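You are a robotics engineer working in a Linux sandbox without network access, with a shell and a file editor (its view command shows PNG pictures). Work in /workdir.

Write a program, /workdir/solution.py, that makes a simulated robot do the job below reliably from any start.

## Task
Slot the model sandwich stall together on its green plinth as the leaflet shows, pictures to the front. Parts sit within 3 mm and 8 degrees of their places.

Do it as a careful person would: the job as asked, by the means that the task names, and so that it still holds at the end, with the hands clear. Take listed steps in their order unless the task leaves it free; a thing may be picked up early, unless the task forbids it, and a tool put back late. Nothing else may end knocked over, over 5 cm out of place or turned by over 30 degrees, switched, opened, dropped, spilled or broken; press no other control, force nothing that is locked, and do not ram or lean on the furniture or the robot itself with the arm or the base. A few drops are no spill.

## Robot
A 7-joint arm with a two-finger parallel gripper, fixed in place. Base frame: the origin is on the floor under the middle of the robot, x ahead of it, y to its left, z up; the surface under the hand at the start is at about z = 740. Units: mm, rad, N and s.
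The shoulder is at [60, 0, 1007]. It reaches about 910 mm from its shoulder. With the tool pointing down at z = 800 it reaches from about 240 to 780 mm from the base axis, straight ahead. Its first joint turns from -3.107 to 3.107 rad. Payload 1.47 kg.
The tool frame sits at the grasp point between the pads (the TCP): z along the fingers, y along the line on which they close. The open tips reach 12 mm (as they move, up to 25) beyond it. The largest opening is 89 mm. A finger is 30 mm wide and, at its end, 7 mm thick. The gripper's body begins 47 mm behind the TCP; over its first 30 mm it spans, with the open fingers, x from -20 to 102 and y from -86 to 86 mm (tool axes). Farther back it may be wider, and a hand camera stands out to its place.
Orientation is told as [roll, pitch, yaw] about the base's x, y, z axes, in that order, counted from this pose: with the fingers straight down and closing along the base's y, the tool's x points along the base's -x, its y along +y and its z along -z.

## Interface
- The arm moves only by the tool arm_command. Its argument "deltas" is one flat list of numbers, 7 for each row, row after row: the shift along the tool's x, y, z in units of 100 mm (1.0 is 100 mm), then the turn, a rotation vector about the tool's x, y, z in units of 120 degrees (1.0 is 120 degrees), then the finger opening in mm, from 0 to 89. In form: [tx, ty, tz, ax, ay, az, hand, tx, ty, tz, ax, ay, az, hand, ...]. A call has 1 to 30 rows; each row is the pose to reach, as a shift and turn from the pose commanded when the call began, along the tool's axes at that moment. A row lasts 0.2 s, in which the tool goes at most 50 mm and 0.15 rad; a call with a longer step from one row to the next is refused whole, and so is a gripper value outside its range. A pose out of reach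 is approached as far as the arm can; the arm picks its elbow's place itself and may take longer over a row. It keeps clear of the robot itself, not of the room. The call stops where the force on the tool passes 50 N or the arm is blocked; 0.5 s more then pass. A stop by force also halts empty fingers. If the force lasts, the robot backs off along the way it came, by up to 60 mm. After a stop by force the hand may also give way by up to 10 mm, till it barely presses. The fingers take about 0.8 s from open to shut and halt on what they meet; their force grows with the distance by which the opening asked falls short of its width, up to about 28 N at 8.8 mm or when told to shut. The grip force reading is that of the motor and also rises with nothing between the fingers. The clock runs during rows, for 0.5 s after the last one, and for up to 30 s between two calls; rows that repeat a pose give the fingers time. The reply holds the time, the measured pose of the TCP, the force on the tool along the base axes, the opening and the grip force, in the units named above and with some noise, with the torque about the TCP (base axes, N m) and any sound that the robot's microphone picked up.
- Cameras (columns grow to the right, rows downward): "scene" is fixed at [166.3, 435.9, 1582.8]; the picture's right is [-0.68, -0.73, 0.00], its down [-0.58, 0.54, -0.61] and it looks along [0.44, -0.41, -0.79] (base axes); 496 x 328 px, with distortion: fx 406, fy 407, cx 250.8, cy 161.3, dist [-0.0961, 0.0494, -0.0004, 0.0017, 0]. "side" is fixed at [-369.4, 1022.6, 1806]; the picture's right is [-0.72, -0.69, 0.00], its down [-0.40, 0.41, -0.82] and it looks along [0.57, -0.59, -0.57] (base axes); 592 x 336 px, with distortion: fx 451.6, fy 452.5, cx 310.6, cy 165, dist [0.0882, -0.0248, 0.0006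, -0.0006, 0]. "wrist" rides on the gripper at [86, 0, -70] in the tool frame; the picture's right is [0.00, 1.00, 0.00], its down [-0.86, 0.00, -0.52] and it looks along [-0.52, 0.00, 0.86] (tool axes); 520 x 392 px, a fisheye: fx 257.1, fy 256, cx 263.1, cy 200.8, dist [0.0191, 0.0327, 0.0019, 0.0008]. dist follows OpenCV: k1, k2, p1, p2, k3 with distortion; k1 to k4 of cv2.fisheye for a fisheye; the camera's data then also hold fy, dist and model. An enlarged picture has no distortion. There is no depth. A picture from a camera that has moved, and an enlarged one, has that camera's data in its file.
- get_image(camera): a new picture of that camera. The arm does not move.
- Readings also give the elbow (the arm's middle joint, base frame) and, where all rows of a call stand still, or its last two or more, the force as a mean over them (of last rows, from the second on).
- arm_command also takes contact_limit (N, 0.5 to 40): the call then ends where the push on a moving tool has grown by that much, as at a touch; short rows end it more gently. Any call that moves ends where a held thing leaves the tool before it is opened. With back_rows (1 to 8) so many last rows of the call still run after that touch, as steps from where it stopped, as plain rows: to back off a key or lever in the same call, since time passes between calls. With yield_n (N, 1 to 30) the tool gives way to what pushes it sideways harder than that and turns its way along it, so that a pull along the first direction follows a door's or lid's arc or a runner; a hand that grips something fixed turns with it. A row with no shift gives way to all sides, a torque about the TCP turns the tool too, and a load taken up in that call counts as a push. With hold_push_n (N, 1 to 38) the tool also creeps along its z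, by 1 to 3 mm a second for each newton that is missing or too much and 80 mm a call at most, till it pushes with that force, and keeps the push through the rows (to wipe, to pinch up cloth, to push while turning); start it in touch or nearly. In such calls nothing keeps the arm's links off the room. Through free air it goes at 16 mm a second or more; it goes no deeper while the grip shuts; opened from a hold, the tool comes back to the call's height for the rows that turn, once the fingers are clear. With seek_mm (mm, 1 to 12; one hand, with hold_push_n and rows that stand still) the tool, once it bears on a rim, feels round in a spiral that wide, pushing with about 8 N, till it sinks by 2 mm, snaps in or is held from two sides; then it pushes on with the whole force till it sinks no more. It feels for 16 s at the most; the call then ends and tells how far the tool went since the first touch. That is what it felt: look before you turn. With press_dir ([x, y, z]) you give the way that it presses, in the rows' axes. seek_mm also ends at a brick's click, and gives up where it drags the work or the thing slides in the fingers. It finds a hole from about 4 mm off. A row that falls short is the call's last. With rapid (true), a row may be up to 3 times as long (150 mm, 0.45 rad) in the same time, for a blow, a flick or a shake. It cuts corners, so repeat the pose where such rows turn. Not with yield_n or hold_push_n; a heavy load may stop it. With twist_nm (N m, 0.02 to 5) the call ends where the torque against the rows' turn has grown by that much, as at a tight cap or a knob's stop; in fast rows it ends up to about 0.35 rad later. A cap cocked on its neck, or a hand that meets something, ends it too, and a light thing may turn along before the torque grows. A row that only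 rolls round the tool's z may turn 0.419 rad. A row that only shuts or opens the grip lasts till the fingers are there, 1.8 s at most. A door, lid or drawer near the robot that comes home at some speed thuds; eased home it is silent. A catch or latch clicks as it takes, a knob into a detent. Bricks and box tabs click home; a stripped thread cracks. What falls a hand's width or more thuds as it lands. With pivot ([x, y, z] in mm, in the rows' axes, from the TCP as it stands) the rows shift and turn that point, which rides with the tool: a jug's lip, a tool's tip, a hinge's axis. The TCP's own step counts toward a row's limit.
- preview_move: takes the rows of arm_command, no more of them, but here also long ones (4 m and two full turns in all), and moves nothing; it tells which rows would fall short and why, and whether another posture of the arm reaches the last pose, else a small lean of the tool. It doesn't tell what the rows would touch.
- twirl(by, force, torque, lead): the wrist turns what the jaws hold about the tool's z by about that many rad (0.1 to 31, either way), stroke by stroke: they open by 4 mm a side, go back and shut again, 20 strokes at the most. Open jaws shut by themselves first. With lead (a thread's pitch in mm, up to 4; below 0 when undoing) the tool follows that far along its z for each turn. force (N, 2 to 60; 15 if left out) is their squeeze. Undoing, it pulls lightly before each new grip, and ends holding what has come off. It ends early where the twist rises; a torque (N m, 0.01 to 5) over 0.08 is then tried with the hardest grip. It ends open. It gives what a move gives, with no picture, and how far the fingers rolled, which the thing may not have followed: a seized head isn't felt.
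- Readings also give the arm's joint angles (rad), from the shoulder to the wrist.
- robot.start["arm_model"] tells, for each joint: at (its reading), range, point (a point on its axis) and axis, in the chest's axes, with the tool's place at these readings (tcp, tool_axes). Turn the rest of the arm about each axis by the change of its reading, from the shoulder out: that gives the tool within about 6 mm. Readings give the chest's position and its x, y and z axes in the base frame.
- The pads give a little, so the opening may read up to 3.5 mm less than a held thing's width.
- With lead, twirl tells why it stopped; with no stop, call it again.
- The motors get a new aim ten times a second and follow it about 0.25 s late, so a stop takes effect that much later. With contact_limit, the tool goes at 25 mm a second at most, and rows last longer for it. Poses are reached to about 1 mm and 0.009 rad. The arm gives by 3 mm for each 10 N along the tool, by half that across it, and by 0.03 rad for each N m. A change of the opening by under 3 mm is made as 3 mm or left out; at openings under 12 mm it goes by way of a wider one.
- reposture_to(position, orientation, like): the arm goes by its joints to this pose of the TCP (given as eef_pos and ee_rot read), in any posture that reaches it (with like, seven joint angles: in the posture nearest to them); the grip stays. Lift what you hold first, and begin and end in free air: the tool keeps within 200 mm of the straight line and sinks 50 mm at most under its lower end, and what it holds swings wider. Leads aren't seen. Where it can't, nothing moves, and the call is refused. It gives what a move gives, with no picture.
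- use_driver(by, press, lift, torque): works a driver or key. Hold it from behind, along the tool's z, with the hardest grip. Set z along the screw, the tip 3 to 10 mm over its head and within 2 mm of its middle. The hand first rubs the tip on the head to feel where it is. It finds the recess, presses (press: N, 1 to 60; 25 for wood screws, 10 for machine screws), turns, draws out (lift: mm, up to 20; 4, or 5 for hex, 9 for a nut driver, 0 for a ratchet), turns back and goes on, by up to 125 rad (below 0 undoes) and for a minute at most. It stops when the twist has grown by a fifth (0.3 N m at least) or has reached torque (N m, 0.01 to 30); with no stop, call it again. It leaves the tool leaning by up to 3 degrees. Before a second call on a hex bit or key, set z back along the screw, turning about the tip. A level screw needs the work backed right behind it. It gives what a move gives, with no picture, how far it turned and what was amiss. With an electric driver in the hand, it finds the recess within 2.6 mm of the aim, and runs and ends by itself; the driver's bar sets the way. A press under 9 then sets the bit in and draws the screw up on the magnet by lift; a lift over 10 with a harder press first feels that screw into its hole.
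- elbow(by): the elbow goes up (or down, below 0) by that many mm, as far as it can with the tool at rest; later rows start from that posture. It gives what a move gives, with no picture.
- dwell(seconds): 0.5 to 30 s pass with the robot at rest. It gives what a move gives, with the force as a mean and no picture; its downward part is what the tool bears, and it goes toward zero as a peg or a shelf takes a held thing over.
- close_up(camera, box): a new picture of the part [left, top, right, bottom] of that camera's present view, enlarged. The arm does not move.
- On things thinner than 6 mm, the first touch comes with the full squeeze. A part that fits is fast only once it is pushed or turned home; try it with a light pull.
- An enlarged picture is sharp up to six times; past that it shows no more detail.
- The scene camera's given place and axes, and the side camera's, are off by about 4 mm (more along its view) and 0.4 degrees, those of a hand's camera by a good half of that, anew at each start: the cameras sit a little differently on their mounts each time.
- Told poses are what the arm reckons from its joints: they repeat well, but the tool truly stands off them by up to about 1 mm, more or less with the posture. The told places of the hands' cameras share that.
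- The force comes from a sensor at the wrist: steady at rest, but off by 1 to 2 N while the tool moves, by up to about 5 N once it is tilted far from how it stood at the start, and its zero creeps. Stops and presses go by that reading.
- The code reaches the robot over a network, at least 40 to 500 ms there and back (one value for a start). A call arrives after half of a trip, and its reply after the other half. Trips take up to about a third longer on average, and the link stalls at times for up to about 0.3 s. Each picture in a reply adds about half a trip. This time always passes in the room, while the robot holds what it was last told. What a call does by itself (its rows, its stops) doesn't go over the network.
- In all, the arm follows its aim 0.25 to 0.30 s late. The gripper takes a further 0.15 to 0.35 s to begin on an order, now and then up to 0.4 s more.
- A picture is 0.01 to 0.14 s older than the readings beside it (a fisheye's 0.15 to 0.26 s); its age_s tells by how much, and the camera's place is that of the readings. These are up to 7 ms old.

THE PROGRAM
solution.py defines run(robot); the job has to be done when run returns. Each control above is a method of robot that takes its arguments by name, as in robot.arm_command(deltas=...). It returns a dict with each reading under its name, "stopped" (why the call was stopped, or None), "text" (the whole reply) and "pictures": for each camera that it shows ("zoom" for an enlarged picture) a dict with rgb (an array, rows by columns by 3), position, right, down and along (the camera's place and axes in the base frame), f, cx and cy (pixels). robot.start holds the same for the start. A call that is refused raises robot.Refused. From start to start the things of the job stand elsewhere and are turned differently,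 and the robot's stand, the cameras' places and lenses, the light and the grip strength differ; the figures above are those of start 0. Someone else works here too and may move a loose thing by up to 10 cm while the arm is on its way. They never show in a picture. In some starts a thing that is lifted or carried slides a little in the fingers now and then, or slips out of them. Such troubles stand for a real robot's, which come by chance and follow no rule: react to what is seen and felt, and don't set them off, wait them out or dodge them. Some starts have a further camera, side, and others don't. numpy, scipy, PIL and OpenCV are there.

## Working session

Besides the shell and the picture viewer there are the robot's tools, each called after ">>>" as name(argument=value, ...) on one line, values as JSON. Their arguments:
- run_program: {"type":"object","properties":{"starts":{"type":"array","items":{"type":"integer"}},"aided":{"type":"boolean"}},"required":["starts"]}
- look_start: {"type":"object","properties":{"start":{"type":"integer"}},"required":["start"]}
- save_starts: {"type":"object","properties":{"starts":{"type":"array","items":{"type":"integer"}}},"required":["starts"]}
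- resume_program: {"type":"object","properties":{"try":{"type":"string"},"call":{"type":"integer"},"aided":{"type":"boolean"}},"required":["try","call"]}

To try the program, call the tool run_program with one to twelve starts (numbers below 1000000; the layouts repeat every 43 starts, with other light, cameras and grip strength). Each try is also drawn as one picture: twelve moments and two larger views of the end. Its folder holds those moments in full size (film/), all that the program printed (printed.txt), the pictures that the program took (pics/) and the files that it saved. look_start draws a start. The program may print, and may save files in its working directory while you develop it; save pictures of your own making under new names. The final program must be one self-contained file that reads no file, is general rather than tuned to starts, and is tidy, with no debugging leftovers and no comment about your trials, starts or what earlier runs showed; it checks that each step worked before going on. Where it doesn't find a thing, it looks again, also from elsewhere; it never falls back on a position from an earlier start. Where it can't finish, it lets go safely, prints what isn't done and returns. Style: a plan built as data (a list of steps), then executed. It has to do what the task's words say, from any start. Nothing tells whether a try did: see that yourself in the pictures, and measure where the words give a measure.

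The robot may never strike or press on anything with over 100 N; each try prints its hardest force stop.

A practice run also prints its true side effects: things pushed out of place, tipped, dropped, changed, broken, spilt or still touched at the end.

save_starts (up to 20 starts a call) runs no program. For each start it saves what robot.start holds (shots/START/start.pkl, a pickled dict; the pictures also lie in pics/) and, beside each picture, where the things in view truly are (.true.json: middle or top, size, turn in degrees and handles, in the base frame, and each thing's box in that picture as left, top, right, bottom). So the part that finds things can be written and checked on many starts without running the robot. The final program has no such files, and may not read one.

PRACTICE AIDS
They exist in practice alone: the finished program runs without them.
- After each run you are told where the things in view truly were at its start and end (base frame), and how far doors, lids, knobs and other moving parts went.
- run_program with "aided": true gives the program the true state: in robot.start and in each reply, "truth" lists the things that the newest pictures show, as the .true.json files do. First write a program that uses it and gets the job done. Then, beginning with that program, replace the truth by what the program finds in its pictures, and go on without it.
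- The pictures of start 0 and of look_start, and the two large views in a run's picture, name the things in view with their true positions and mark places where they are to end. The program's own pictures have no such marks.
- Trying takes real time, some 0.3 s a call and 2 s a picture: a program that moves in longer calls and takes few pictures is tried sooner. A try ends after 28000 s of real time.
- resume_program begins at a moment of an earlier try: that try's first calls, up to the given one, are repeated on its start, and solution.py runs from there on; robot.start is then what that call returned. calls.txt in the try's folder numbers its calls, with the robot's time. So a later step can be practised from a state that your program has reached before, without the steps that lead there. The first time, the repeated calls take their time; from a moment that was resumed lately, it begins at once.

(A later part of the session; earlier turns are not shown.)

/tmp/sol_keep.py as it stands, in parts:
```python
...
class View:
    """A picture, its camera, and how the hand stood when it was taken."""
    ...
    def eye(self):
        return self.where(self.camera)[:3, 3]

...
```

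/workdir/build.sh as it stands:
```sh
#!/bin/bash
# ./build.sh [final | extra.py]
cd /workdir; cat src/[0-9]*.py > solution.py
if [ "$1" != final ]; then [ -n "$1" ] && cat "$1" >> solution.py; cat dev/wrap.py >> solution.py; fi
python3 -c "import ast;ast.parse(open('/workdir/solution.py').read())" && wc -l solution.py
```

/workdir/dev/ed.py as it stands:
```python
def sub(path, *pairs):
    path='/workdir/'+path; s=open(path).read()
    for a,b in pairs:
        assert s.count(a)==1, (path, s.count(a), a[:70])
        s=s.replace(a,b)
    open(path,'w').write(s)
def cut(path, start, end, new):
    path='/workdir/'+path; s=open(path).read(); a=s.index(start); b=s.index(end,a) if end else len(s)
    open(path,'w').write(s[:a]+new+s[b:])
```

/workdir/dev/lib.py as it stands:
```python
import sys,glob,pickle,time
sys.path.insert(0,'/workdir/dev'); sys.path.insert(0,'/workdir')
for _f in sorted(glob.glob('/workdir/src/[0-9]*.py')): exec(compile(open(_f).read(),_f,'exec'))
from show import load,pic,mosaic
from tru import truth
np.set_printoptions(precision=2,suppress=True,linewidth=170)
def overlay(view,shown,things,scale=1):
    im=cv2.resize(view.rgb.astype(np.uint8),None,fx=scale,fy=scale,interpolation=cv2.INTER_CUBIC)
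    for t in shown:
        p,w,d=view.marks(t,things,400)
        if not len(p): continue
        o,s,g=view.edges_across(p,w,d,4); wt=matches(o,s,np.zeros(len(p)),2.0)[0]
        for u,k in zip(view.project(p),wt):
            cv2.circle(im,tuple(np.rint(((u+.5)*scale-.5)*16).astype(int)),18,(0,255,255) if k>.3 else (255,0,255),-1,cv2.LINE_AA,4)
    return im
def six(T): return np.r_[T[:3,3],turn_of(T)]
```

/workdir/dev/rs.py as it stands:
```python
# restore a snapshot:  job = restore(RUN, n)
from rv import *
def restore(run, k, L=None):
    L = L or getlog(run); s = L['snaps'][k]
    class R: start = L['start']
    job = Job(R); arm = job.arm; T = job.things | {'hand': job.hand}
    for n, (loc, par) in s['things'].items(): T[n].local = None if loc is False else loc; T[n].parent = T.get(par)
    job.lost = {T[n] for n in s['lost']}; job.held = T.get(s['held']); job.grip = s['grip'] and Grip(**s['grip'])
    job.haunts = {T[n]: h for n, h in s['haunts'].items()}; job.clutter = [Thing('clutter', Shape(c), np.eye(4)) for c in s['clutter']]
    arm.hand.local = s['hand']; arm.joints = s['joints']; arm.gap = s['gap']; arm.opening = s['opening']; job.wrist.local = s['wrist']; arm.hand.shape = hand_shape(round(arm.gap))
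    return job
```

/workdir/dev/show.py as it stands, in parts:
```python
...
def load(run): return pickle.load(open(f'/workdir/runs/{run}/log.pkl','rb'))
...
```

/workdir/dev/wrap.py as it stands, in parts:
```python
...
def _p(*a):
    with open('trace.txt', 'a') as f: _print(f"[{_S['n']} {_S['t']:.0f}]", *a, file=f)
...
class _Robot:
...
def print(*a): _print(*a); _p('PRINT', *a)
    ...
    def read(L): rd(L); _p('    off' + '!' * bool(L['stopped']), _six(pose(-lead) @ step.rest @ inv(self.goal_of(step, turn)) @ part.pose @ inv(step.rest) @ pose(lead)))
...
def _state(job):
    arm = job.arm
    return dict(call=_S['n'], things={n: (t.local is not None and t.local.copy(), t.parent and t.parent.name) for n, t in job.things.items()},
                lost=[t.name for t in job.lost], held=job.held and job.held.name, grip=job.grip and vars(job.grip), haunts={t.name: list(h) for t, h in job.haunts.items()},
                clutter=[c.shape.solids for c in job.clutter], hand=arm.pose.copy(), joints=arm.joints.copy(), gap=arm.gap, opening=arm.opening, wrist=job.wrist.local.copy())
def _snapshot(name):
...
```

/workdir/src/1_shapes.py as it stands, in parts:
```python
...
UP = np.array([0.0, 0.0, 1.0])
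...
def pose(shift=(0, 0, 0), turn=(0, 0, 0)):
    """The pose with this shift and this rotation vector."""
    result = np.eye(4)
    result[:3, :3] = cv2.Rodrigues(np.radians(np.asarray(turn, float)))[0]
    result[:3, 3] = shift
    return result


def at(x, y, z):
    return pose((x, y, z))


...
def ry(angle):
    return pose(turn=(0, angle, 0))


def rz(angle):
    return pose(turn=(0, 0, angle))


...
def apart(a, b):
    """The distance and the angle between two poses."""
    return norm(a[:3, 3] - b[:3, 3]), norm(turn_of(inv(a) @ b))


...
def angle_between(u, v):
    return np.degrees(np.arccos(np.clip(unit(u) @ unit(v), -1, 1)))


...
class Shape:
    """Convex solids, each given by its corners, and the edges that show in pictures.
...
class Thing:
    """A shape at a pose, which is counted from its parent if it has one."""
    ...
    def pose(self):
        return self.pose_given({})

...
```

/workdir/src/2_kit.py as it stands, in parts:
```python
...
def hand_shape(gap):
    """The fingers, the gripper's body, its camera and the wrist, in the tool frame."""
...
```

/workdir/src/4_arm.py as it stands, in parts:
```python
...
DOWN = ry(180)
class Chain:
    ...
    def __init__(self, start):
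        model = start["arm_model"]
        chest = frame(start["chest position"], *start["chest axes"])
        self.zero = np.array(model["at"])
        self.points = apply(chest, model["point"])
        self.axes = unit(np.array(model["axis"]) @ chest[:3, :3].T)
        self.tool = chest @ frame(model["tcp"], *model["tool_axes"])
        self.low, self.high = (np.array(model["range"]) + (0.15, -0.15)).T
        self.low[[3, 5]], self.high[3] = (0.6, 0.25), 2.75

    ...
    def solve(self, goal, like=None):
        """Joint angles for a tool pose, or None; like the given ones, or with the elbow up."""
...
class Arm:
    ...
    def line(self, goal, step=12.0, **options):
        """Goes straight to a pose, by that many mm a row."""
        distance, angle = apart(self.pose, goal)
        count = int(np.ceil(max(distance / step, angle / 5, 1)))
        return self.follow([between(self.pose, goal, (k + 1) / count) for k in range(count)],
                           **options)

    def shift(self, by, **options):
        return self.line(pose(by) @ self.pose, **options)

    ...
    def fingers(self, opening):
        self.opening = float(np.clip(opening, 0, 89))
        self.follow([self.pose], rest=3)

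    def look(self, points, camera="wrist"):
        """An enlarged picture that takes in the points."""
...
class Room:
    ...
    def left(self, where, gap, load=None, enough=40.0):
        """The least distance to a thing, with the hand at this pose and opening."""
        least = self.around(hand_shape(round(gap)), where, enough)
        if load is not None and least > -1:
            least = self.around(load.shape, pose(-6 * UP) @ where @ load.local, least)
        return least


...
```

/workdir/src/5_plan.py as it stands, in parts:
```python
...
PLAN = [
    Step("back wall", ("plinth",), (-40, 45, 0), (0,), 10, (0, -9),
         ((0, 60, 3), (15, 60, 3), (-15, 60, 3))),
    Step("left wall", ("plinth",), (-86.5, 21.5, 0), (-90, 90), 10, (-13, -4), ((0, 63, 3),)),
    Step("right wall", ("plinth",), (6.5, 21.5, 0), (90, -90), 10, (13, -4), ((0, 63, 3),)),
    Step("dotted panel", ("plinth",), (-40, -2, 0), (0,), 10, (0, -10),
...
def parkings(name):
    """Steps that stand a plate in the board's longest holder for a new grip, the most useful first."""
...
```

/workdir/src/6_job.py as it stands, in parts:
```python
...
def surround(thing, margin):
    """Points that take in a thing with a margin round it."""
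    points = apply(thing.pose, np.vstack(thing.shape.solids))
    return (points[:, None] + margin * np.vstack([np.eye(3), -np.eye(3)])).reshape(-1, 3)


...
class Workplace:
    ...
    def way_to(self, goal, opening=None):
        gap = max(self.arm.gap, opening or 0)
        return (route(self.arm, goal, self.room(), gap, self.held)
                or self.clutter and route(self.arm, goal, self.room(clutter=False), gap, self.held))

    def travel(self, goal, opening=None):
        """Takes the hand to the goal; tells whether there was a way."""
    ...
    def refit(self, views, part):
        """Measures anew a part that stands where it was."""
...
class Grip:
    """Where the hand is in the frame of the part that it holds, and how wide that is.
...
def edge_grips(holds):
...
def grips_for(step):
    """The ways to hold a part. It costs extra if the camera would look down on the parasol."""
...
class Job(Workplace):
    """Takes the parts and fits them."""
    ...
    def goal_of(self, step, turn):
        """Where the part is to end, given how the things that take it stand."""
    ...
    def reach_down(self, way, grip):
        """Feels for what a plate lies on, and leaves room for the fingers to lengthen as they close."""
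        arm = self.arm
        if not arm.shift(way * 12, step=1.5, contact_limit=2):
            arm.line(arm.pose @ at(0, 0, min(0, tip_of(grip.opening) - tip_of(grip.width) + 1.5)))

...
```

```bash
cd /workdir/dev; cat > g2.py <<'EOF'
from rs import *
job=restore('029_start11',9); part=job.things['left wall']; arm=job.arm
room=job.room(part); step=next(parkings(part.name))
for g in grips_for(PLAN[1]):
  if not g.by_edges: continue
  s=part.pose@g.hand
  for turn in step.turns:
    w=job.goal_of(step,turn)@g.hand
    if w[2,2]<-0.55 and s[2,2]<-0.55: print(six(g.hand@DOWN),turn,'pick: z',s[2,2].round(2),'x',s[2,0].round(2),'room',room.left(s,g.opening).round(1),arm.chain.solve(s) is not None,' place z',w[2,2].round(2),'x',w[2,0].round(2),'room',room.left(w,g.opening).round(1),'ik',arm.chain.solve(w))
print(arm.chain.low,arm.chain.high)
EOF
python3 g2.py; python3 rv.py 029_start14 3 500 114 v56 v59
```

```text
[  0.   -31.76  66.17  40.58 -40.58  83.21] 0 pick: z -0.79 x 0.62 room 2.0 True  place z -0.62 x -0.79 room -0.3 ik [ 0.32  0.64  0.    1.77 -2.08  0.29 -0.85]
[  0.   -31.76  66.17  40.58 -40.58  83.21] 180 pick: z -0.79 x 0.62 room 2.0 True  place z -0.62 x -0.79 room -86.1 ik None
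[  0.   -31.76  66.17  40.58  40.58 -83.21] 0 pick: z -0.79 x -0.62 room 2.0 True  place z -0.62 x 0.79 room 14.2 ik [ 0.32  0.64  0.    1.77 -2.08  0.29  2.29]
[  0.   -31.76  66.17  40.58  40.58 -83.21] 180 pick: z -0.79 x -0.62 room 2.0 True  place z -0.62 x 0.79 room -86.1 ik None
[  0.   -31.05  69.46  35.18 -35.18  84.92] 0 pick: z -0.7 x 0.71 room 4.1 True  place z -0.71 x -0.71 room 15.2 ik None
[  0.   -31.05  69.46  35.18 -35.18  84.92] 180 pick: z -0.7 x 0.71 room 4.1 True  place z -0.71 x -0.71 room -69.4 ik None
[  0.   -31.05  69.46  35.18  35.18 -84.92] 0 pick: z -0.7 x -0.71 room 4.1 True  place z -0.71 x 0.71 room 21.8 ik None
[  0.   -31.05  69.46  35.18  35.18 -84.92] 180 pick: z -0.7 x -0.71 room 4.1 True  place z -0.71 x 0.71 room -56.1 ik None
[  0.   -29.94  72.64  29.75 -29.75  86.39] 0 pick: z -0.61 x 0.79 room 0.6 True  place z -0.79 x -0.62 room 22.4 ik None
[  0.   -29.94  72.64  29.75 -29.75  86.39] 180 pick: z -0.61 x 0.79 room 0.6 True  place z -0.79 x -0.62 room -61.0 ik None
[  0.   -29.94  72.64  29.75  29.75 -86.39] 0 pick: z -0.61 x -0.79 room -5.3 True  place z -0.79 x 0.62 room 25.0 ik None
[  0.   -29.94  72.64  29.75  29.75 -86.39] 180 pick: z -0.61 x -0.79 room -5.3 True  place z -0.79 x 0.62 room -28.3 ik None
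[  0.   -31.76  41.17  40.58 -40.58  83.21] 0 pick: z -0.79 x 0.62 room 1.9 True  place z -0.62 x -0.79 room -9.0 ik [ 0.32  0.69  0.    1.74 -2.15  0.31 -0.76]
[  0.   -31.76  41.17  40.58 -40.58  83.21] 180 pick: z -0.79 x 0.62 room 1.9 True  place z -0.62 x -0.79 room -103.9 ik None
[  0.   -31.76  41.17  40.58  40.58 -83.21] 0 pick: z -0.79 x -0.62 room 1.9 True  place z -0.62 x 0.79 room -6.6 ik [ 0.32  0.69  0.    1.74 -2.15  0.31  2.38]
[  0.   -31.76  41.17  40.58  40.58 -83.21] 180 pick: z -0.79 x -0.62 room 1.9 True  place z -0.62 x 0.79 room -103.9 ik None
[  0.   -31.05  44.46  35.18 -35.18  84.92] 0 pick: z -0.7 x 0.71 room 1.9 True  place z -0.71 x -0.71 room -1.2 ik None
[  0.   -31.05  44.46  35.18 -35.18  84.92] 180 pick: z -0.7 x 0.71 room 1.9 True  place z -0.71 x -0.71 room -74.4 ik None
[  0.   -31.05  44.46  35.18  35.18 -84.92] 0 pick: z -0.7 x -0.71 room 1.9 True  place z -0.71 x 0.71 room 2.3 ik None
[  0.   -31.05  44.46  35.18  35.18 -84.92] 180 pick: z -0.7 x -0.71 room 1.9 True  place z -0.71 x 0.71 room -74.4 ik None
[  0.   -29.94  47.64  29.75 -29.75  86.39] 0 pick: z -0.61 x 0.79 room 1.9 True  place z -0.79 x -0.62 room 4.5 ik None
[  0.   -29.94  47.64  29.75 -29.75  86.39] 180 pick: z -0.61 x 0.79 room 1.9 True  place z -0.79 x -0.62 room -67.7 ik None
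[  0.   -29.94  47.64  29.75  29.75 -86.39] 0 pick: z -0.61 x -0.79 room -5.2 True  place z -0.79 x 0.62 room 9.3 ik None
[  0.   -29.94  47.64  29.75  29.75 -86.39] 180 pick: z -0.61 x -0.79 room -5.2 True  place z -0.79 x 0.62 room -42.8 ik None
[  0.   -31.76  16.17  40.58 -40.58  83.21] 0 pick: z -0.79 x 0.62 room 0.1 True  place z -0.62 x -0.79 room -7.6 ik [ 0.33  0.75  0.    1.72 -2.22  0.33 -0.69]
[  0.   -31.76  16.17  40.58 -40.58  83.21] 180 pick: z -0.79 x 0.62 room 0.1 True  place z -0.62 x -0.79 room -7.6 ik None
[  0.   -31.76  16.17  40.58  40.58 -83.21] 0 pick: z -0.79 x -0.62 room 0.1 True  place z -0.62 x 0.79 room -7.6 ik [ 0.33  0.75  0.    1.72 -2.22  0.33  2.46]
[  0.   -31.76  16.17  40.58  40.58 -83.21] 180 pick: z -0.79 x -0.62 room 0.1 True  place z -0.62 x 0.79 room -7.6 ik None
[  0.   -31.05  19.46  35.18 -35.18  84.92] 0 pick: z -0.7 x 0.71 room 1.1 True  place z -0.71 x -0.71 room -7.9 ik None
[  0.   -31.05  19.46  35.18 -35.18  84.92] 180 pick: z -0.7 x 0.71 room 1.1 True  place z -0.71 x -0.71 room -7.9 ik None
[  0.   -31.05  19.46  35.18  35.18 -84.92] 0 pick: z -0.7 x -0.71 room 1.1 True  place z -0.71 x 0.71 room -7.9 ik None
[  0.   -31.05  19.46  35.18  35.18 -84.92] 180 pick: z -0.7 x -0.71 room 1.1 True  place z -0.71 x 0.71 room -7.9 ik None
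[  0.   -29.94  22.64  29.75 -29.75  86.39] 0 pick: z -0.61 x 0.79 room 1.9 True  place z -0.79 x -0.62 room -5.3 ik None
[  0.   -29.94  22.64  29.75 -29.75  86.39] 180 pick: z -0.61 x 0.79 room 1.9 True  place z -0.79 x -0.62 room -5.3 ik None
[  0.   -29.94  22.64  29.75  29.75 -86.39] 0 pick: z -0.61 x -0.79 room -5.1 True  place z -0.79 x 0.62 room -5.3 ik None
[  0.   -29.94  22.64  29.75  29.75 -86.39] 180 pick: z -0.61 x -0.79 room -5.1 True  place z -0.79 x 0.62 room -5.3 ik None
[-2.9  -1.87 -2.9   0.6  -2.9   0.25 -2.9 ] [2.9  1.91 2.9  2.75 2.9  2.96 2.9 ]
```

View /workdir/m.png

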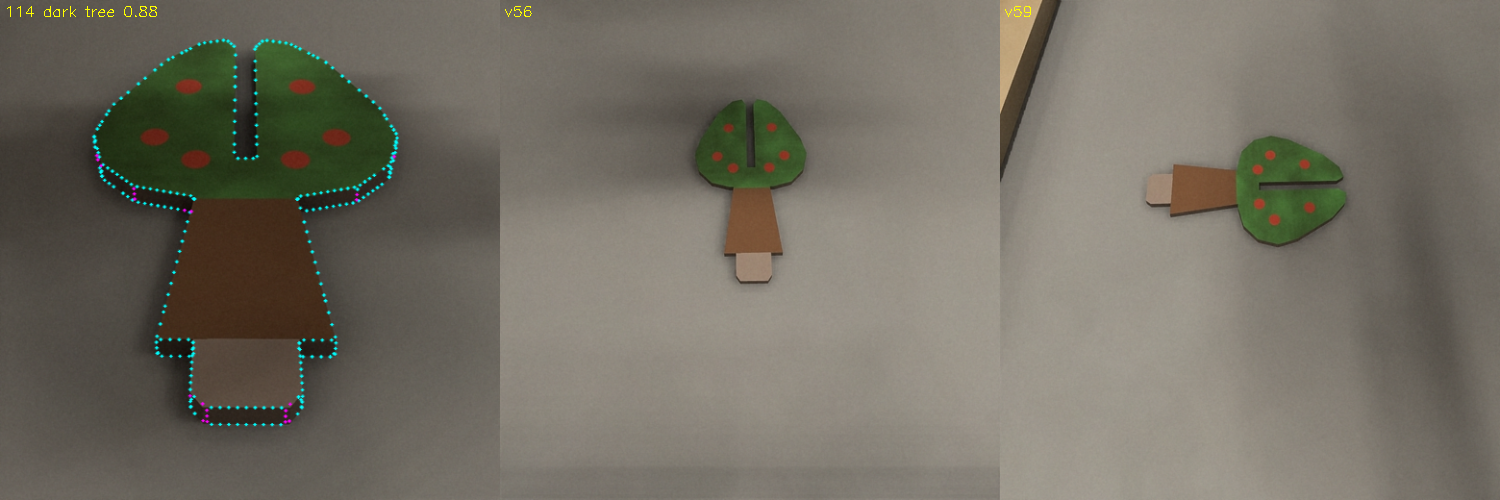

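```bash
cd /workdir; head -5 runs/029_start14/calls.txt | cut -c1-150; sed -n '179,183p' runs/029_start14/calls.txt | cut -c1-150; python3 -c "
import pickle; s=pickle.load(open('shots/16/start.pkl','rb')); print(s['arm_model']['range'])"
cat > dev/x.py <<'EOF'

def run(robot):
    job = Job(robot); arm = job.arm
    for x, y in [(735, 215), (685, 15), (515, 315), (558, 43), (508, 143), (650, -185)]:
      for yaw in (180, 0):
        base = at(x, y, 900)
        if not job.travel(base @ rz(yaw) @ DOWN, 40): print(x, y, yaw, 'no way'); continue
        out = [f'{x} {y} yaw {yaw}']
        for lean in (0, 30, 38, 45, 52, 0):
            goal = base @ ry(-lean) @ rz(yaw) @ DOWN
            ok = arm.line(goal); out.append(f"{lean}:{'' if ok else 'FAIL'} {arm.joints[[2,4,5,6]].round(1)} e{np.round(apart(arm.pose, goal),1)}")
        _p('RES', *out)
EOF
./build.sh dev/x.py
```

```text
1 4.1 s arm_command
2 4.2 s close_up
3 10.7 s arm_command
4 10.9 s close_up
5 14.5 s arm_command
179 371.1 s close_up
180 375.7 s close_up
181 379.1 s arm_command
182 379.3 s close_up
183 382.1 s arm_command
[[-3.05433, 3.05433], [-2.02458, 2.05949], [-3.05433, 3.05433], [-0.05236, 3.15905], [-3.05433, 3.05433], [-1.65806, 3.10669], [-3.05433, 3.05433]]
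1939 solution.py
```

>>> run_program(starts=[2])

```text
start 2: the program ran to its end; ended at 161 s after 63 calls; force stops 0; side effects: none; picture: runs/030_start2/film.png
truly, at the start (base frame, mm): stall back wall middle [685.0, 265.0, 788.0], turned -90.0 degrees; stall side wall middle [600.0, 305.0, 791.0], turned -90.0 degrees; stall side wall middle [685.0, -175.0, 791.0], turned -90.0 degrees; dotted stall panel middle [600.0, -135.0, 770.0], turned -90.0 degrees; model chalkboard middle [515.0, -80.0, 771.0], turned -90.0 degrees; dark tree half middle [685.0, -100.0, 787.0], turned -90.0 degrees; stall counter middle [680.0, -10.0, 769.0], turned -90.0 degrees; striped stall roof middle [679.0, 117.0, 774.0], turned -90.0 degrees; stall sign middle [515.0, 265.0, 767.0], turned -90.0 degrees; pale tree half middle [600.0, 225.0, 780.0], turned -90.0 degrees; model table middle [515.0, -130.0, 764.0], turned -90.0 degrees; model parasol middle [515.0, -188.0, 783.0], turned -90.0 degrees; blue napkin middle [594.0, -408.0, 764.0], its own corners [[649.0, -351.0, 779.0], [585.0, -361.0, 753.0], [542.0, -510.0, 773.0], [672.0, -435.0, 754.0]], 25% lying open; stall plinth middle [550.0, 65.0, 764.0], turned -90.0 degrees
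truly, at the end (base frame, mm): stall back wall middle [685.0, 265.0, 788.0], turned -90.0 degrees; stall side wall middle [600.0, 305.0, 791.0], turned -90.0 degrees; stall side wall middle [685.0, -175.0, 791.0], turned -90.0 degrees; dotted stall panel middle [600.0, -135.0, 770.0], turned -90.0 degrees; model chalkboard middle [515.0, -80.0, 771.0], turned -90.0 degrees; dark tree half middle [685.0, -100.0, 787.0], turned -90.0 degrees; stall counter middle [680.0, -10.0, 769.0], turned -90.0 degrees; striped stall roof middle [679.0, 117.0, 774.0], turned -90.0 degrees; stall sign middle [515.0, 265.0, 767.0], turned -90.0 degrees; pale tree half middle [600.0, 225.0, 780.0], turned -90.0 degrees; model table middle [515.0, -130.0, 764.0], turned -90.0 degrees; model parasol middle [515.0, -188.0, 783.0], turned -90.0 degrees; blue napkin middle [594.0, -408.0, 764.0], its own corners [[649.0, -351.0, 779.0], [585.0, -361.0, 753.0], [542.0, -510.0, 773.0], [672.0, -435.0, 754.0]], 25% lying open; stall parts board middle [595.0, 65.0, 756.0], turned -90.0 degrees; stall plinth middle [550.0, 65.0, 764.0], turned -90.0 degrees; stall leaflet middle [861.0, 67.0, 873.0], turned -93.0 degrees
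735 215 180 no way
735 215 0 no way
685 15 0 no way
558 43 0 no way
calls 63 time 160.8 pics 0 cpu 2
```

```bash
cd /workdir; grep RES runs/030*/trace.txt | cut -c1-400
```

```text
[8 21] RES 685 15 yaw 180 0: [ 0.5 -0.3  1.2  0.2] e[0.9 0.2] 30: [ 0.4 -0.5  0.3  0.4] e[0.5 0.4] 38: [ 0.2 -0.7  0.   0.6] e[0.8 0.1] 45: [-0.3 -0.9 -0.2  0.8] e[0.6 0.3] 52: [-0.9 -0.7 -0.5  0.9] e[0.8 0.1] 0: [ 0.6 -0.4  1.2  0.2] e[1.3 0.3]
[15 38] RES 515 315 yaw 180 0: [ 0.8 -0.4  1.1  0.8] e[0.8 0.3] 30: [ 0.6 -0.9  0.6  1.4] e[0.8 0.3] 38: [ 0.6 -1.2  0.5  1.7] e[0.7 0.2] 45: [ 0.5 -1.5  0.5  1.9] e[0.7 0.2] 52: [ 0.5 -1.7  0.6  2.1] e[0.4 0.1] 0: [ 0.8 -0.4  1.1  0.8] e[0.4 0.3]
[23 59] RES 515 315 yaw 0 0: [ 1.3 -0.8  1.3 -2. ] e[0.5 0.2] 30: [ 1.3 -1.3  0.8 -1.6] e[0.5 0.4] 38: [ 1.3 -1.4  0.8 -1.4] e[0.4 0.2] 45: [ 1.2 -1.6  0.8 -1.2] e[0.6 0.2] 52: [ 1.2 -1.8  0.8 -1. ] e[0.5 0.3] 0: [ 1.3 -0.8  1.2 -2. ] e[0.5 0.3]
[32 83] RES 558 43 yaw 180 0: [-0.  -0.   0.9  0.1] e[1.  0.3] 30: [-0.  -0.2  0.1  0.3] e[0.5 0.4] 38: [ 0.  -1.2 -0.1  1.1] e[1.  0.2] 45: [ 1.6 -0.8 -0.4  0.9] e[1.6 0.2] 52: [ 1.6 -0.6 -0.7  0.9] e[0.9 0.2] 0: [ 0.6 -0.1  0.9  0.2] e[0.6 0.1]
[39 98] RES 508 143 yaw 180 0: [ 0.7 -0.1  0.9  0.4] e[0.7 0.3] 30: [ 0.8 -0.3  0.2  0.6] e[0.6 0.5] 38: [ 1.  -0.6 -0.   0.9] e[0.1 0.4] 45: [ 1.3 -0.5 -0.3  1. ] e[0.4 0.4] 52: [ 1.5 -0.4 -0.5  1. ] e[0.5 0.1] 0: [ 0.6 -0.1  0.9  0.4] e[0.8 0.2]
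[47 119] RES 508 143 yaw 0 0: [ 0.7 -0.1  0.9 -2.8] e[1.  0.2] 30: [ 0.9 -0.2  0.2 -2.6] e[0.5 0.3] 38: [ 1.1 -0.3 -0.1 -2.4] e[0.6 0.4] 45: [ 1.3 -0.3 -0.2 -2.3] e[0.8 0.3] 52: [ 1.5 -0.2 -0.5 -2.3] e[0.7 0.1] 0: [ 0.7 -0.1  0.9 -2.8] e[0.7 0.2]
[55 140] RES 650 -185 yaw 180 0: [ 0.  -0.   1.1 -0.3] e[0.6 0.2] 30: [ 0.2  0.3  0.3 -0.6] e[0.7 0.2] 38: [ 0.4  0.6  0.1 -0.9] e[0.4 0.3] 45: [ 0.9  0.8 -0.1 -1.2] e[0.9 0.2] 52: [ 1.2  0.8 -0.4 -1.4] e[0.5 0.4] 0: [-0.1  0.   1.1 -0.3] e[0.7 0.2]
[63 161] RES 650 -185 yaw 0 0: [-0.6  0.4  1.2  2.6] e[0.1 0.2] 30: [-0.5  0.8  0.4  2.2] e[0.6 0.4] 38: [-0.3  1.1  0.3  1.9] e[0.7 0.3] 45: [-0.2  1.6  0.2  1.4] e[0.8 0.4] 52: [-0.2  2.   0.3  1. ] e[0.4 0.4] 0: [-0.6  0.3  1.1  2.6] e[0.5 0.3]
```

```bash
cd /workdir; cat > /tmp/p.py <<'EOF'
import sys; sys.path.insert(0,'/workdir/dev')
from ed import *
sub('src/4_arm.py',("self.low[[3, 5]], self.high[3] = (0.6, 0.25), 2.75","self.low[3], self.high[3] = 0.6, 2.75"))
sub('dev/wrap.py',("wrist=job.wrist.local.copy())","""wrist=job.wrist.local.copy(),
                trim=arm.trim, scene=arm.cameras['scene'].local, earlier=[(v.idx, {t.name: p for t, p in v.known.items()}) for v in job.earlier])
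def _resume(robot, run, k):
    import glob
    L = _pk.load(open(glob.glob(f'/workdir/runs/{run}*')[0] + '/log.pkl', 'rb')); s = L['snaps'][k]; now = robot.start
    robot.start = L['start']; job = Job(robot); arm = job.arm; T = job.things | {'hand': job.hand, 'surroundings': job.surroundings}
    for n, (loc, par) in s['things'].items(): T[n].local = None if loc is False else loc; T[n].parent = T.get(par)
    job.lost = {T[n] for n in s['lost']}; job.held = T.get(s['held']); job.grip = s['grip'] and Grip(**s['grip'])
    job.haunts = {T[n]: h for n, h in s['haunts'].items()}; job.clutter = [Thing('clutter', Shape(c), np.eye(4)) for c in s['clutter']]
    arm.opening = s['opening']; job.wrist.local = s['wrist']; arm.trim = s.get('trim', np.eye(4)); arm.cameras['scene'].local = s.get('scene', arm.cameras['scene'].local)
    for i, known in s.get('earlier', []):
        v = View(L['views'][i]['lens'], job.wrist, job.hand); v.known = {T[n]: p for n, p in known.items()}; v.hand_shape = hand_shape(round(L['views'][i]['gap'])); job.earlier.append(v)
    arm.hand.local = s['hand']; arm.read(robot.dwell(seconds=0.5)); return job"""))
EOF
python3 /tmp/p.py
cat > dev/x.py <<'EOF'

def run(robot):
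    job = _resume(robot, '029_start14', 18); arm = job.arm; part = job.things['dark tree']
    for lean, z, slide in [(25, 42, 0), (25, 42, 2), (25, 40, 2), (45, 42, 0), (45, 40, 0), (38, 41, 0), (0, 42, 0)]:
        gs = [g for g in edge_grips([(0, z, 0, 48)]) if abs(angle_between((part.pose @ g.hand)[:3, 2], -UP) - lean) < 2 and (part.pose @ g.hand)[2, 0] > -0.1 and g.hand[2, 2] <= 0.01]
        for g in gs:
            g.hand = at(0, 0, slide) @ g.hand
            if job.travel(pose(30 * UP) @ part.pose @ g.hand, 60): break
        else: _p('RES no way', lean); continue
        job.refit([arm.look(surround(part, 8))], part)
        arm.line(part.pose @ g.hand, contact_limit=5); job.reach_down(-UP, g); out = []
        for w in (52, 48, 45, 42, 39, 0):
            arm.fingers(w); out.append(f'{w}:{arm.gap} z{arm.pose[2,3]:.1f} F{arm.force[2]:.1f}')
            if arm.gap < 40: break
        _p('RES', lean, z, slide, *out)
        arm.fingers(60); arm.shift(30 * UP)
EOF
./build.sh dev/x.py
```

```text
1955 solution.py
```

>>> resume_program(try="029_start14", call=180, aided=true)

```text
start 14: the program ran to its end; ended at 377 s after 1 calls; force stops 0; side effects: none; picture: runs/031_start14/film.png
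truly, at the start (base frame, mm): stall back wall middle [685.0, 315.0, 788.0], turned -90.0 degrees; stall side wall middle [600.0, 355.0, 791.0], turned -90.0 degrees; stall side wall middle [685.0, -125.0, 791.0], turned -90.0 degrees; dotted stall panel middle [600.0, -85.0, 770.0], turned -90.0 degrees; model chalkboard middle [515.0, -30.0, 771.0], turned -90.0 degrees; dark tree half middle [685.0, -50.0, 787.0], turned -90.0 degrees; stall counter middle [680.0, 40.0, 769.0], turned -90.0 degrees; striped stall roof middle [679.0, 167.0, 774.0], turned -90.0 degrees; stall sign middle [515.0, 315.0, 767.0], turned -90.0 degrees; pale tree half middle [600.0, 275.0, 780.0], turned -90.0 degrees; model table middle [515.0, -80.0, 764.0], turned -90.0 degrees; model parasol middle [515.0, -138.0, 783.0], turned -90.0 degrees; stall plinth middle [550.0, 115.0, 764.0], turned -90.0 degrees; stall parts board middle [595.0, 115.0, 756.0], turned -90.0 degrees
truly, at the end (base frame, mm): stall back wall middle [596.0, 155.0, 804.0], turned -90.0 degrees; stall side wall middle [572.0, 202.0, 807.0], turned 180.0 degrees; stall side wall middle [572.0, 109.0, 807.0], turned 180.0 degrees; dotted stall panel middle [548.0, 155.0, 786.0], turned -90.0 degrees; model chalkboard middle [515.0, -30.0, 771.0], turned -90.0 degrees; dark tree half middle [360.0, 15.0, 741.0], turned -89.0 degrees; stall counter middle [549.0, 155.0, 807.0], turned -90.0 degrees; striped stall roof middle [567.0, 155.0, 848.0], turned -90.0 degrees; stall sign middle [568.0, 155.0, 870.0], turned -91.0 degrees; pale tree half middle [600.0, 275.0, 780.0], turned -90.0 degrees; model table middle [515.0, -80.0, 764.0], turned -90.0 degrees; model parasol middle [516.0, -139.0, 782.0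], turned -90.0 degrees; stall plinth middle [550.0, 115.0, 764.0], turned -90.0 degrees; stall parts board middle [595.0, 115.0, 756.0], turned -90.0 degrees
calls 1 time 377.1 pics 0 cpu 1
```

```bash
cd /workdir; cat runs/031*/trace.txt | cut -c1-250; cat runs/031*/printed.txt
```

```text
[1 377] @dwe 1 seco=0.5 [366.5  14.7 893.5] [ -0.1 -12.1 179.9] F [-0.1 -0.3  0.5] g 30.7 0.0 j3 0.08  
[1 377] RES no way 25
[1 377] RES no way 25
[1 377] RES no way 25
[1 377] RES no way 45
[1 377] RES no way 45
[1 377] RES no way 38
[1 377] RES no way 0
[1 377] PRINT calls 1 time 377.1 pics 0 cpu 1
calls 1 time 377.1 pics 0 cpu 1
```

```bash
cd /workdir; sed -i "s/part = job.things\['dark tree'\]/part = job.things['dark tree']; job.clutter = []/; s/_p('RES no way', lean)/_p('RES no way', lean, len(gs))/" dev/x.py; ./build.sh dev/x.py; cd dev; cat > g2.py <<'EOF'
from rs import *
job=restore('029_start14',18); part=job.things['dark tree']; job.clutter=[]
for g in edge_grips([(0,42,0,48)]):
    w=part.pose@g.hand; print(six(g.hand@DOWN), w[2,[0,2]], g.hand[2,2].round(2), bool(job.way_to(pose(30*UP)@w,60)))
EOF
python3 g2.py | head -20
```

```text
1955 solution.py
[  0.   -27.9   42.    69.28 -69.28  69.28] [-0. -1.] 0.0 False
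[  0.   -27.9   42.    69.28  69.28 -69.28] [ 0. -1.] 0.0 False
[  0.    27.9   42.   -69.28  69.28  69.28] [0. 1.] 0.0 False
[  0.    27.9   42.   -69.28 -69.28 -69.28] [-0.  1.] 0.0 False
[ -0.   -31.41  44.35  87.26 -87.26  55.59] [-0.42 -0.91] 0.42 True
[ -0.   -31.41  44.35  87.26  87.26 -55.59] [ 0.42 -0.91] 0.42 False
[ -0.    31.41  39.65 -50.54  50.54  79.33] [0.42 0.91] -0.42 False
[ -0.    31.41  39.65 -50.54 -50.54 -79.33] [-0.42  0.91] -0.42 False
[  0.   -31.41  39.65  50.54 -50.54  79.33] [ 0.42 -0.91] -0.42 False
[  0.   -31.41  39.65  50.54  50.54 -79.33] [-0.42 -0.91] -0.42 False
[  0.    31.41  44.35 -87.26  87.26  55.59] [-0.42  0.91] 0.42 False
[  0.    31.41  44.35 -87.26 -87.26 -55.59] [0.42 0.91] 0.42 False
[ -0.   -31.25  38.23  96.18 -96.18  46.91] [-0.62 -0.79] 0.62 True
[ -0.   -31.25  38.23  96.18  96.18 -46.91] [ 0.62 -0.79] 0.62 False
[ -0.    31.25  45.77 -40.58  40.58  83.21] [0.62 0.79] -0.62 False
[ -0.    31.25  45.77 -40.58 -40.58 -83.21] [-0.62  0.79] -0.62 False
[  0.   -31.25  45.77  40.58 -40.58  83.21] [ 0.62 -0.79] -0.62 False
[  0.   -31.25  45.77  40.58  40.58 -83.21] [-0.62 -0.79] -0.62 False
[  0.    31.25  38.23 -96.18  96.18  46.91] [-0.62  0.79] 0.62 False
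[  0.    31.25  38.23 -96.18 -96.18 -46.91] [0.62 0.79] 0.62 False
```

```bash
cd /workdir/dev; cat > g2.py <<'EOF'
from rs import *
job=restore('029_start14',18); part=job.things['dark tree']; job.clutter=[]
for g in list(edge_grips([(0,42,0,48)]))[:2]:
    w=pose(30*UP)@part.pose@g.hand; print(six(w@DOWN),job.arm.chain.solve(w), job.room().left(w,60), job.arm.joints)
ch=job.arm.chain
for x in (280,320,350,400,450): print(x,ch.solve(at(x,15,770)@rz(180)@DOWN),ch.solve(at(x,15,770)@rz(90)@DOWN))
EOF
python3 g2.py | head -20
```

```text
[ 348.94   14.54  798.66   -0.02    0.03 -178.95] None 34.23490500940726 [-0.04 -0.29  0.08  2.52  0.04  1.11  0.02]
[348.94  14.54 798.66   0.02   0.01   1.05] None 34.23490500940726 [-0.04 -0.29  0.08  2.52  0.04  1.11  0.02]
280 None None
320 None None
350 None None
400 [0.04 0.01 0.   2.72 0.   0.41 0.04] [0.04 0.01 0.   2.72 0.   0.41 1.61]
450 [0.04 0.14 0.   2.54 0.   0.46 0.04] [0.04 0.14 0.   2.54 0.   0.46 1.61]
```

```bash
cd /workdir; sed -i 's/self.low\[3\], self.high\[3\] = 0.6, 2.75/self.low[3] = 0.6/' src/4_arm.py; sed -i 's/ and (part.pose @ g.hand)\[2, 0\] > -0.1 and g.hand\[2, 2\] <= 0.01\]/ and (part.pose @ g.hand)[2, 0] > -0.72]/' dev/x.py; ./build.sh dev/x.py; cd dev; python3 g2.py
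```

```text
1955 solution.py
[ 348.94   14.54  798.66   -0.02    0.03 -178.95] [ 0.05 -0.26  0.    2.88  0.    0.52  0.03] 34.23490500940726 [-0.04 -0.29  0.08  2.52  0.04  1.11  0.02]
[348.94  14.54 798.66   0.02   0.01   1.05] None 34.23490500940726 [-0.04 -0.29  0.08  2.52  0.04  1.11  0.02]
280 None None
320 [ 0.06 -0.24  0.    2.99 -0.    0.39  0.06] [ 0.06 -0.24  0.    2.99 -0.    0.39  1.63]
350 [ 0.05 -0.13  0.    2.89 -0.    0.39  0.05] [ 0.05 -0.13  0.    2.89 -0.    0.39  1.62]
400 [0.04 0.01 0.   2.72 0.   0.41 0.04] [0.04 0.01 0.   2.72 0.   0.41 1.61]
450 [0.04 0.14 0.   2.54 0.   0.46 0.04] [0.04 0.14 0.   2.54 0.   0.46 1.61]
```

>>> resume_program(try="029_start14", call=180, aided=true)

```text
start 14: the program ran to its end; ended at 524 s after 88 calls; force stops 0; side effects: none; picture: runs/032_start14/film.png
truly, at the start (base frame, mm): stall back wall middle [685.0, 315.0, 788.0], turned -90.0 degrees; stall side wall middle [600.0, 355.0, 791.0], turned -90.0 degrees; stall side wall middle [685.0, -125.0, 791.0], turned -90.0 degrees; dotted stall panel middle [600.0, -85.0, 770.0], turned -90.0 degrees; model chalkboard middle [515.0, -30.0, 771.0], turned -90.0 degrees; dark tree half middle [685.0, -50.0, 787.0], turned -90.0 degrees; stall counter middle [680.0, 40.0, 769.0], turned -90.0 degrees; striped stall roof middle [679.0, 167.0, 774.0], turned -90.0 degrees; stall sign middle [515.0, 315.0, 767.0], turned -90.0 degrees; pale tree half middle [600.0, 275.0, 780.0], turned -90.0 degrees; model table middle [515.0, -80.0, 764.0], turned -90.0 degrees; model parasol middle [515.0, -138.0, 783.0], turned -90.0 degrees; stall plinth middle [550.0, 115.0, 764.0], turned -90.0 degrees; stall parts board middle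 [595.0, 115.0, 756.0], turned -90.0 degrees
truly, at the end (base frame, mm): stall back wall middle [596.0, 155.0, 804.0], turned -90.0 degrees; stall side wall middle [572.0, 202.0, 807.0], turned 180.0 degrees; stall side wall middle [572.0, 109.0, 807.0], turned 180.0 degrees; dotted stall panel middle [548.0, 155.0, 786.0], turned -90.0 degrees; model chalkboard middle [515.0, -30.0, 771.0], turned -90.0 degrees; dark tree half middle [359.0, 21.0, 741.0], turned -90.0 degrees; stall counter middle [549.0, 155.0, 807.0], turned -90.0 degrees; striped stall roof middle [567.0, 155.0, 848.0], turned -90.0 degrees; stall sign middle [568.0, 155.0, 870.0], turned -91.0 degrees; pale tree half middle [600.0, 275.0, 780.0], turned -90.0 degrees; model table middle [515.0, -80.0, 764.0], turned -90.0 degrees; model parasol middle [516.0, -139.0, 782.0], turned -90.0 degrees; stall plinth middle [550.0, 115.0, 764.0], turned -90.0 degrees; stall parts board middle [595.0, 115.0, 756.0], turned -90.0 degrees
calls 88 time 523.6 pics 7 cpu 2
```

```bash
cd /workdir; grep "RES\|fit#" runs/032*/trace.txt | cut -c1-250
```

```text
[3 379]   fit#0 v[0] q=0.90 dark tree:[-0.29 -0.29  0.09 -0.38  0.06 -0.04]
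[12 396] RES 25 42 0 52:52.2 z766.7 F3.3 48:47.7 z767.2 F4.3 45:47.7 z767.3 F3.8 42:47.7 z767.3 F4.1 39:44.4 z769.5 F10.0 0:1.1 z771.3 F15.1
[16 402]   fit#1 v[1] q=0.11 dark tree:[ 0.12 -0.67  0.03 -0.15  0.02 -0.  ]
[24 416] RES 25 42 2 52:51.4 z769.3 F1.9 48:48.1 z769.6 F3.6 45:45.1 z769.8 F4.5 42:42.9 z770.1 F4.5 39:39.6 z770.3 F7.4
[28 422]   fit#2 v[2] q=0.85 dark tree:[ 2.46 -0.22  0.15 -0.34  0.57  0.14]
[37 438] RES 25 40 2 52:52.2 z766.4 F3.4 48:47.7 z767.0 F5.5 45:47.7 z767.1 F4.0 42:45.5 z768.5 F7.1 39:45.1 z768.7 F8.8 0:4.8 z771.3 F23.9
[41 446]   fit#3 v[3] q=0.72 dark tree:[ 0.59 -0.32  0.11  0.08  0.1  -0.02]
[49 458] RES 45 42 0 52:51.4 z787.2 F1.1 48:47.7 z787.2 F1.0 45:44.4 z787.2 F0.8 42:41.4 z787.2 F1.1 39:38.5 z787.2 F1.1
[53 463]   fit#4 v[4] q=0.83 dark tree:[ 0.1   0.11  0.16  0.19  0.08 -0.04]
[61 476] RES 45 40 0 52:51.4 z787.5 F2.6 48:47.7 z787.7 F1.0 45:44.4 z787.7 F1.0 42:41.4 z787.7 F1.2 39:38.5 z787.7 F1.2
[65 482]   fit#5 v[5] q=0.81 dark tree:[ 0.11 -0.1   0.19 -0.17  0.04 -0.03]
[73 496] RES 38 41 0 52:51.4 z769.0 F1.1 48:47.7 z769.0 F1.2 45:45.5 z769.0 F1.1 42:45.5 z769.0 F1.0 39:38.1 z770.7 F1.8
[77 503]   fit#6 v[6] q=0.88 dark tree:[2.68 0.24 0.2  0.2  0.06 0.02]
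[86 519] RES 0 42 0 52:52.5 z762.3 F3.2 48:48.1 z763.1 F5.2 45:48.1 z763.1 F3.5 42:48.1 z763.1 F6.6 39:48.1 z763.2 F7.3 0:48.1 z763.2 F7.1
```

```bash
cd /workdir; sed -n '/\[9[0-9] [0-9]*\] >> pick dotted/,/>> find dotted/p' runs/029_start8/trace.txt | cut -c1-200; sed -n '/>> check dark tree/,/does not sit/p' runs/029_start8/trace.txt | head -24 | cut -c1-200
```

```text
[91 227] >> pick dotted panel
[92 235] @arm 23 [599.4 -85.5 839.4] [  0.1  -0.2 -89.7] F [0.  0.5 0.4] g 12.8 0.1 j3 -0.049  
[93 235]   fit#78 v[36] q=0.86 dotted panel:[-0.5   1.14  0.02 -0.19 -0.03  0.04]
[94 239] @arm 5 cont=5 [600.3 -85.6 805.1] [ -0.2   0.3 -89.7] F [0.1 0.7 0.3] g 12.8 0.1 j3 -0.042  
[95 240] @arm 3 cont=5 [600.5 -85.6 799.6] [  0.   -0.2 -90.2] F [0.  0.6 0.1] g 12.8 0.0 j3 -0.045  
[96 242] @arm 4 [600.3 -85.6 799.6] [ -0.1  -0.2 -90.2] F [-1.1  0.7  0.1] g 2.8 25.3 j3 -0.045  
[97 245] @arm 8 cont=12 [600.5 -85.6 823.7] [  0.   -0.1 -90.2] F [0.1 0.7 0.2] g 2.8 24.8 j3 -0.045  
[97 245] snap#7 deliver
[98 250] @arm 30 [592.4  -0.3 930.4] [  0.   -0.2 -90.2] F [0.1 0.5 0.2] g 0.0 22.2 j3 0.017 stopped in row 9: the held thing left the tool; the commande heard: thud
[98 250] PRINT Trouble: the arm stopped on its way (stopped in row 9: the held thing left the tool; the commanded pose is now the measured one).
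[98 250] >> recover
[99 252] @arm 5 [592.4  -0.4 930.3] [  0.   -0.1 -90.2] F [0.  0.6 0.3] g 0.0 22.6 j3 0.017  
[100 255] @arm 8 cont=10 [592.2  -0.  960.4] [  0.   -0.1 -90.2] F [0.3 0.7 0.4] g 0.0 22.6 j3 0.019  
[100 255] >> find dotted panel
[217 601] >> check dark tree
[219 601]   fit#230 v[81] q=1.00 scene:[ 0.07  0.03  0.03  0.   -0.   -0.01]
[219 601]   fit#231 v[80, 81] q=0.43 dark tree:[-0.11 -0.56 -0.42  0.57 -0.03 -1.15]
[220 609] @arm 30 [561.2  66.2 932.4] [ -0.2   0.  155.9] F [ 0.   0.9 -0.2] g 12.8 0.0 j3 -0.267  
[221 612] @arm 6 [557.2  69.  943.6] [  0.   -0.1 135.2] F [ 0.1  1.1 -0.2] g 12.8 0.3 j3 -0.283  
[222 612]   fit#232 v[80, 82] q=0.27 dark tree:[-0.02 -0.33 -0.46 -0.17 -0.03 -0.21]
[223 617] @arm 16 [557.4  27.9 943.6] [   0.    -0.1 -135.3] F [0.2 1.5 0. ] g 12.8 0.1 j3 -0.209  
[224 617]   fit#233 v[82, 83] q=0.20 dark tree:[-0.21 -0.2   0.37  1.61  0.15 -0.33]
[224 617] PRINT Trouble: the dark tree does not sit at its place.
[276 730] >> check dark tree
[278 730]   fit#280 v[100] q=0.99 scene:[ 0.02  0.08  0.02 -0.    0.   -0.01]
[278 730]   fit#281 v[99, 100] q=0.84 dark tree:[ 0.14  0.4  -0.29  0.39 -0.29  0.96]
[278 730] snap#21 fetch
[278 730] >> choose 
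[278 730] << choose (array([20.5,  0. , 67. ,  0. , -0. ,  0. ]), 3) cpu 0.8
[278 730] >> pick pale tree
[279 738] @arm 18 [599.6 254.  849.1] [ -0.1   0.  -90. ] F [0.2 1.4 0.3] g 12.8 0.0 j3 0.003  
[280 738]   fit#282 v[101] q=0.80 pale tree:[-0.35  1.46  0.02 -0.17 -0.    0.03]
[281 741] @arm 5 cont=5 [600.6 253.4 814.6] [ -0.1   0.  -90. ] F [ 0.3  1.1 -0.2] g 12.8 0.0 j3 -0.028  
[282 743] @arm 3 cont=5 [600.5 254.3 809.4] [ -0.1   0.  -90. ] F [ 0.3  1.  -0.1] g 12.8 0.2 j3 -0.028  
[283 745] @arm 4 [600.5 254.3 809.4] [ -0.1   0.  -90. ] F [ 0.4  1.3 -0.1] g 3.2 25.2 j3 -0.028  
[284 748] @arm 8 cont=12 [601.  254.5 833. ] [ -0.4  -0.2 -90. ] F [0.1 0.8 0. ] g 2.8 24.8 j3 -0.024  
[284 748] snap#22 deliver
[285 755] @arm 30 [544.4  46.3 938.6] [  -0.4    0.  -178.7] F [0.2 0.9 0. ] g 2.8 25.0 j3 -0.255  
```

```bash
cd /workdir/dev; python3 rv.py 029_start8 4 450 231.0 231.1 232 233; sed -n '/>> sight dark tree/,/let go/p' ../runs/029_start8/trace.txt | head -24 | cut -c1-200
```

```text
[210 587] >> sight dark tree
[211 587]    TRUTH dark tree* true[569.  49. 828.] y-90.0 t0 err[-0.4 -0.8 -0.8]
[211 587]   fit#224 v[78] q=1.00 plinth:[-0.33 -0.04  0.    0.    0.    0.17]
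[212 587]    TRUTH dark tree* true[569.  49. 828.] y-90.0 t0 err[-0.4 -0.8 -0.9]
[212 587]   fit#225 v[79] q=0.99 scene:[-0.12  0.21  0.    0.    0.   -0.01]
[212 587]   fit#226 v[78, 79] q=0.90 dark tree:[ 0.3   0.48 -0.05 -0.32 -0.06 -0.18]
[212 587]   fit#227 v[78, 79] q=0.88 dark tree:[ 0.96  0.49  2.88 -0.3   0.08 -0.2 ]
[212 587]   fit#228 v[78, 79] q=0.60 dark tree:[-2.91  0.45 -0.89 -0.35 -2.23 -0.08]
[212 587]   fit#229 v[78] q=0.92 dark tree:[-0.02  0.02  0.   -0.04 -0.    0.03]
[213 591] @arm 5 cont=4 [578.4  48.2 852.9] [  0.1   0.2 -90. ] F [-0.1  1.2  0.1] g 2.8 25.4 j3 -0.115  
[213 591]     off [ 0.54  0.61 20.84 -0.24 -0.   -0.25]
[214 592] @arm 3 cont=4 [577.8  49.3 853.1] [  0.1   0.2 -90. ] F [-0.2  1.   0.1] g 2.8 25.3 j3 -0.115  
[214 592]     off [-0.56  0.01 21.04 -0.24 -0.   -0.25]
[215 596] @arm 10 cont=4 [578.2  49.1 831.8] [  0.1   0.2 -90. ] F [-0.2  1.1  0.7] g 2.8 25.4 j3 -0.11 stopped in row 10: the force on the tool changed by as much  
[215 596]     off! [-0.36  0.41 -0.26 -0.24 -0.   -0.25]
[215 596]    let go: off [-0.36  0.45 -0.26 -0.24 -0.   -0.25]
[240 674] >> sight dark tree
[241 674]    TRUTH dark tree* true[569.  46. 813.] y90.0 t0 err[-0.2  1.8 13.9]
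[241 674]   fit#244 v[87] q=1.00 plinth:[ 0.07 -0.07  0.    0.    0.   -0.02]
[242 674]    TRUTH dark tree* true[569.  46. 813.] y90.0 t0 err[ 0.3  1.3 13.9]
[242 674]   fit#245 v[88] q=0.99 scene:[-0.16 -0.06  0.02  0.   -0.   -0.01]
[242 674]   fit#246 v[87, 88] q=0.63 dark tree:[ 0.2   0.43 -0.96 -0.15 -0.5  -0.19]
[242 674]   fit#247 v[87, 88] q=0.67 dark tree:[ 0.29  0.42  0.2  -0.14  0.54 -0.21]
[242 674]   fit#248 v[87, 88] q=0.75 dark tree:[-1.71  0.4  -1.4  -0.16  0.05 -0.19]
```

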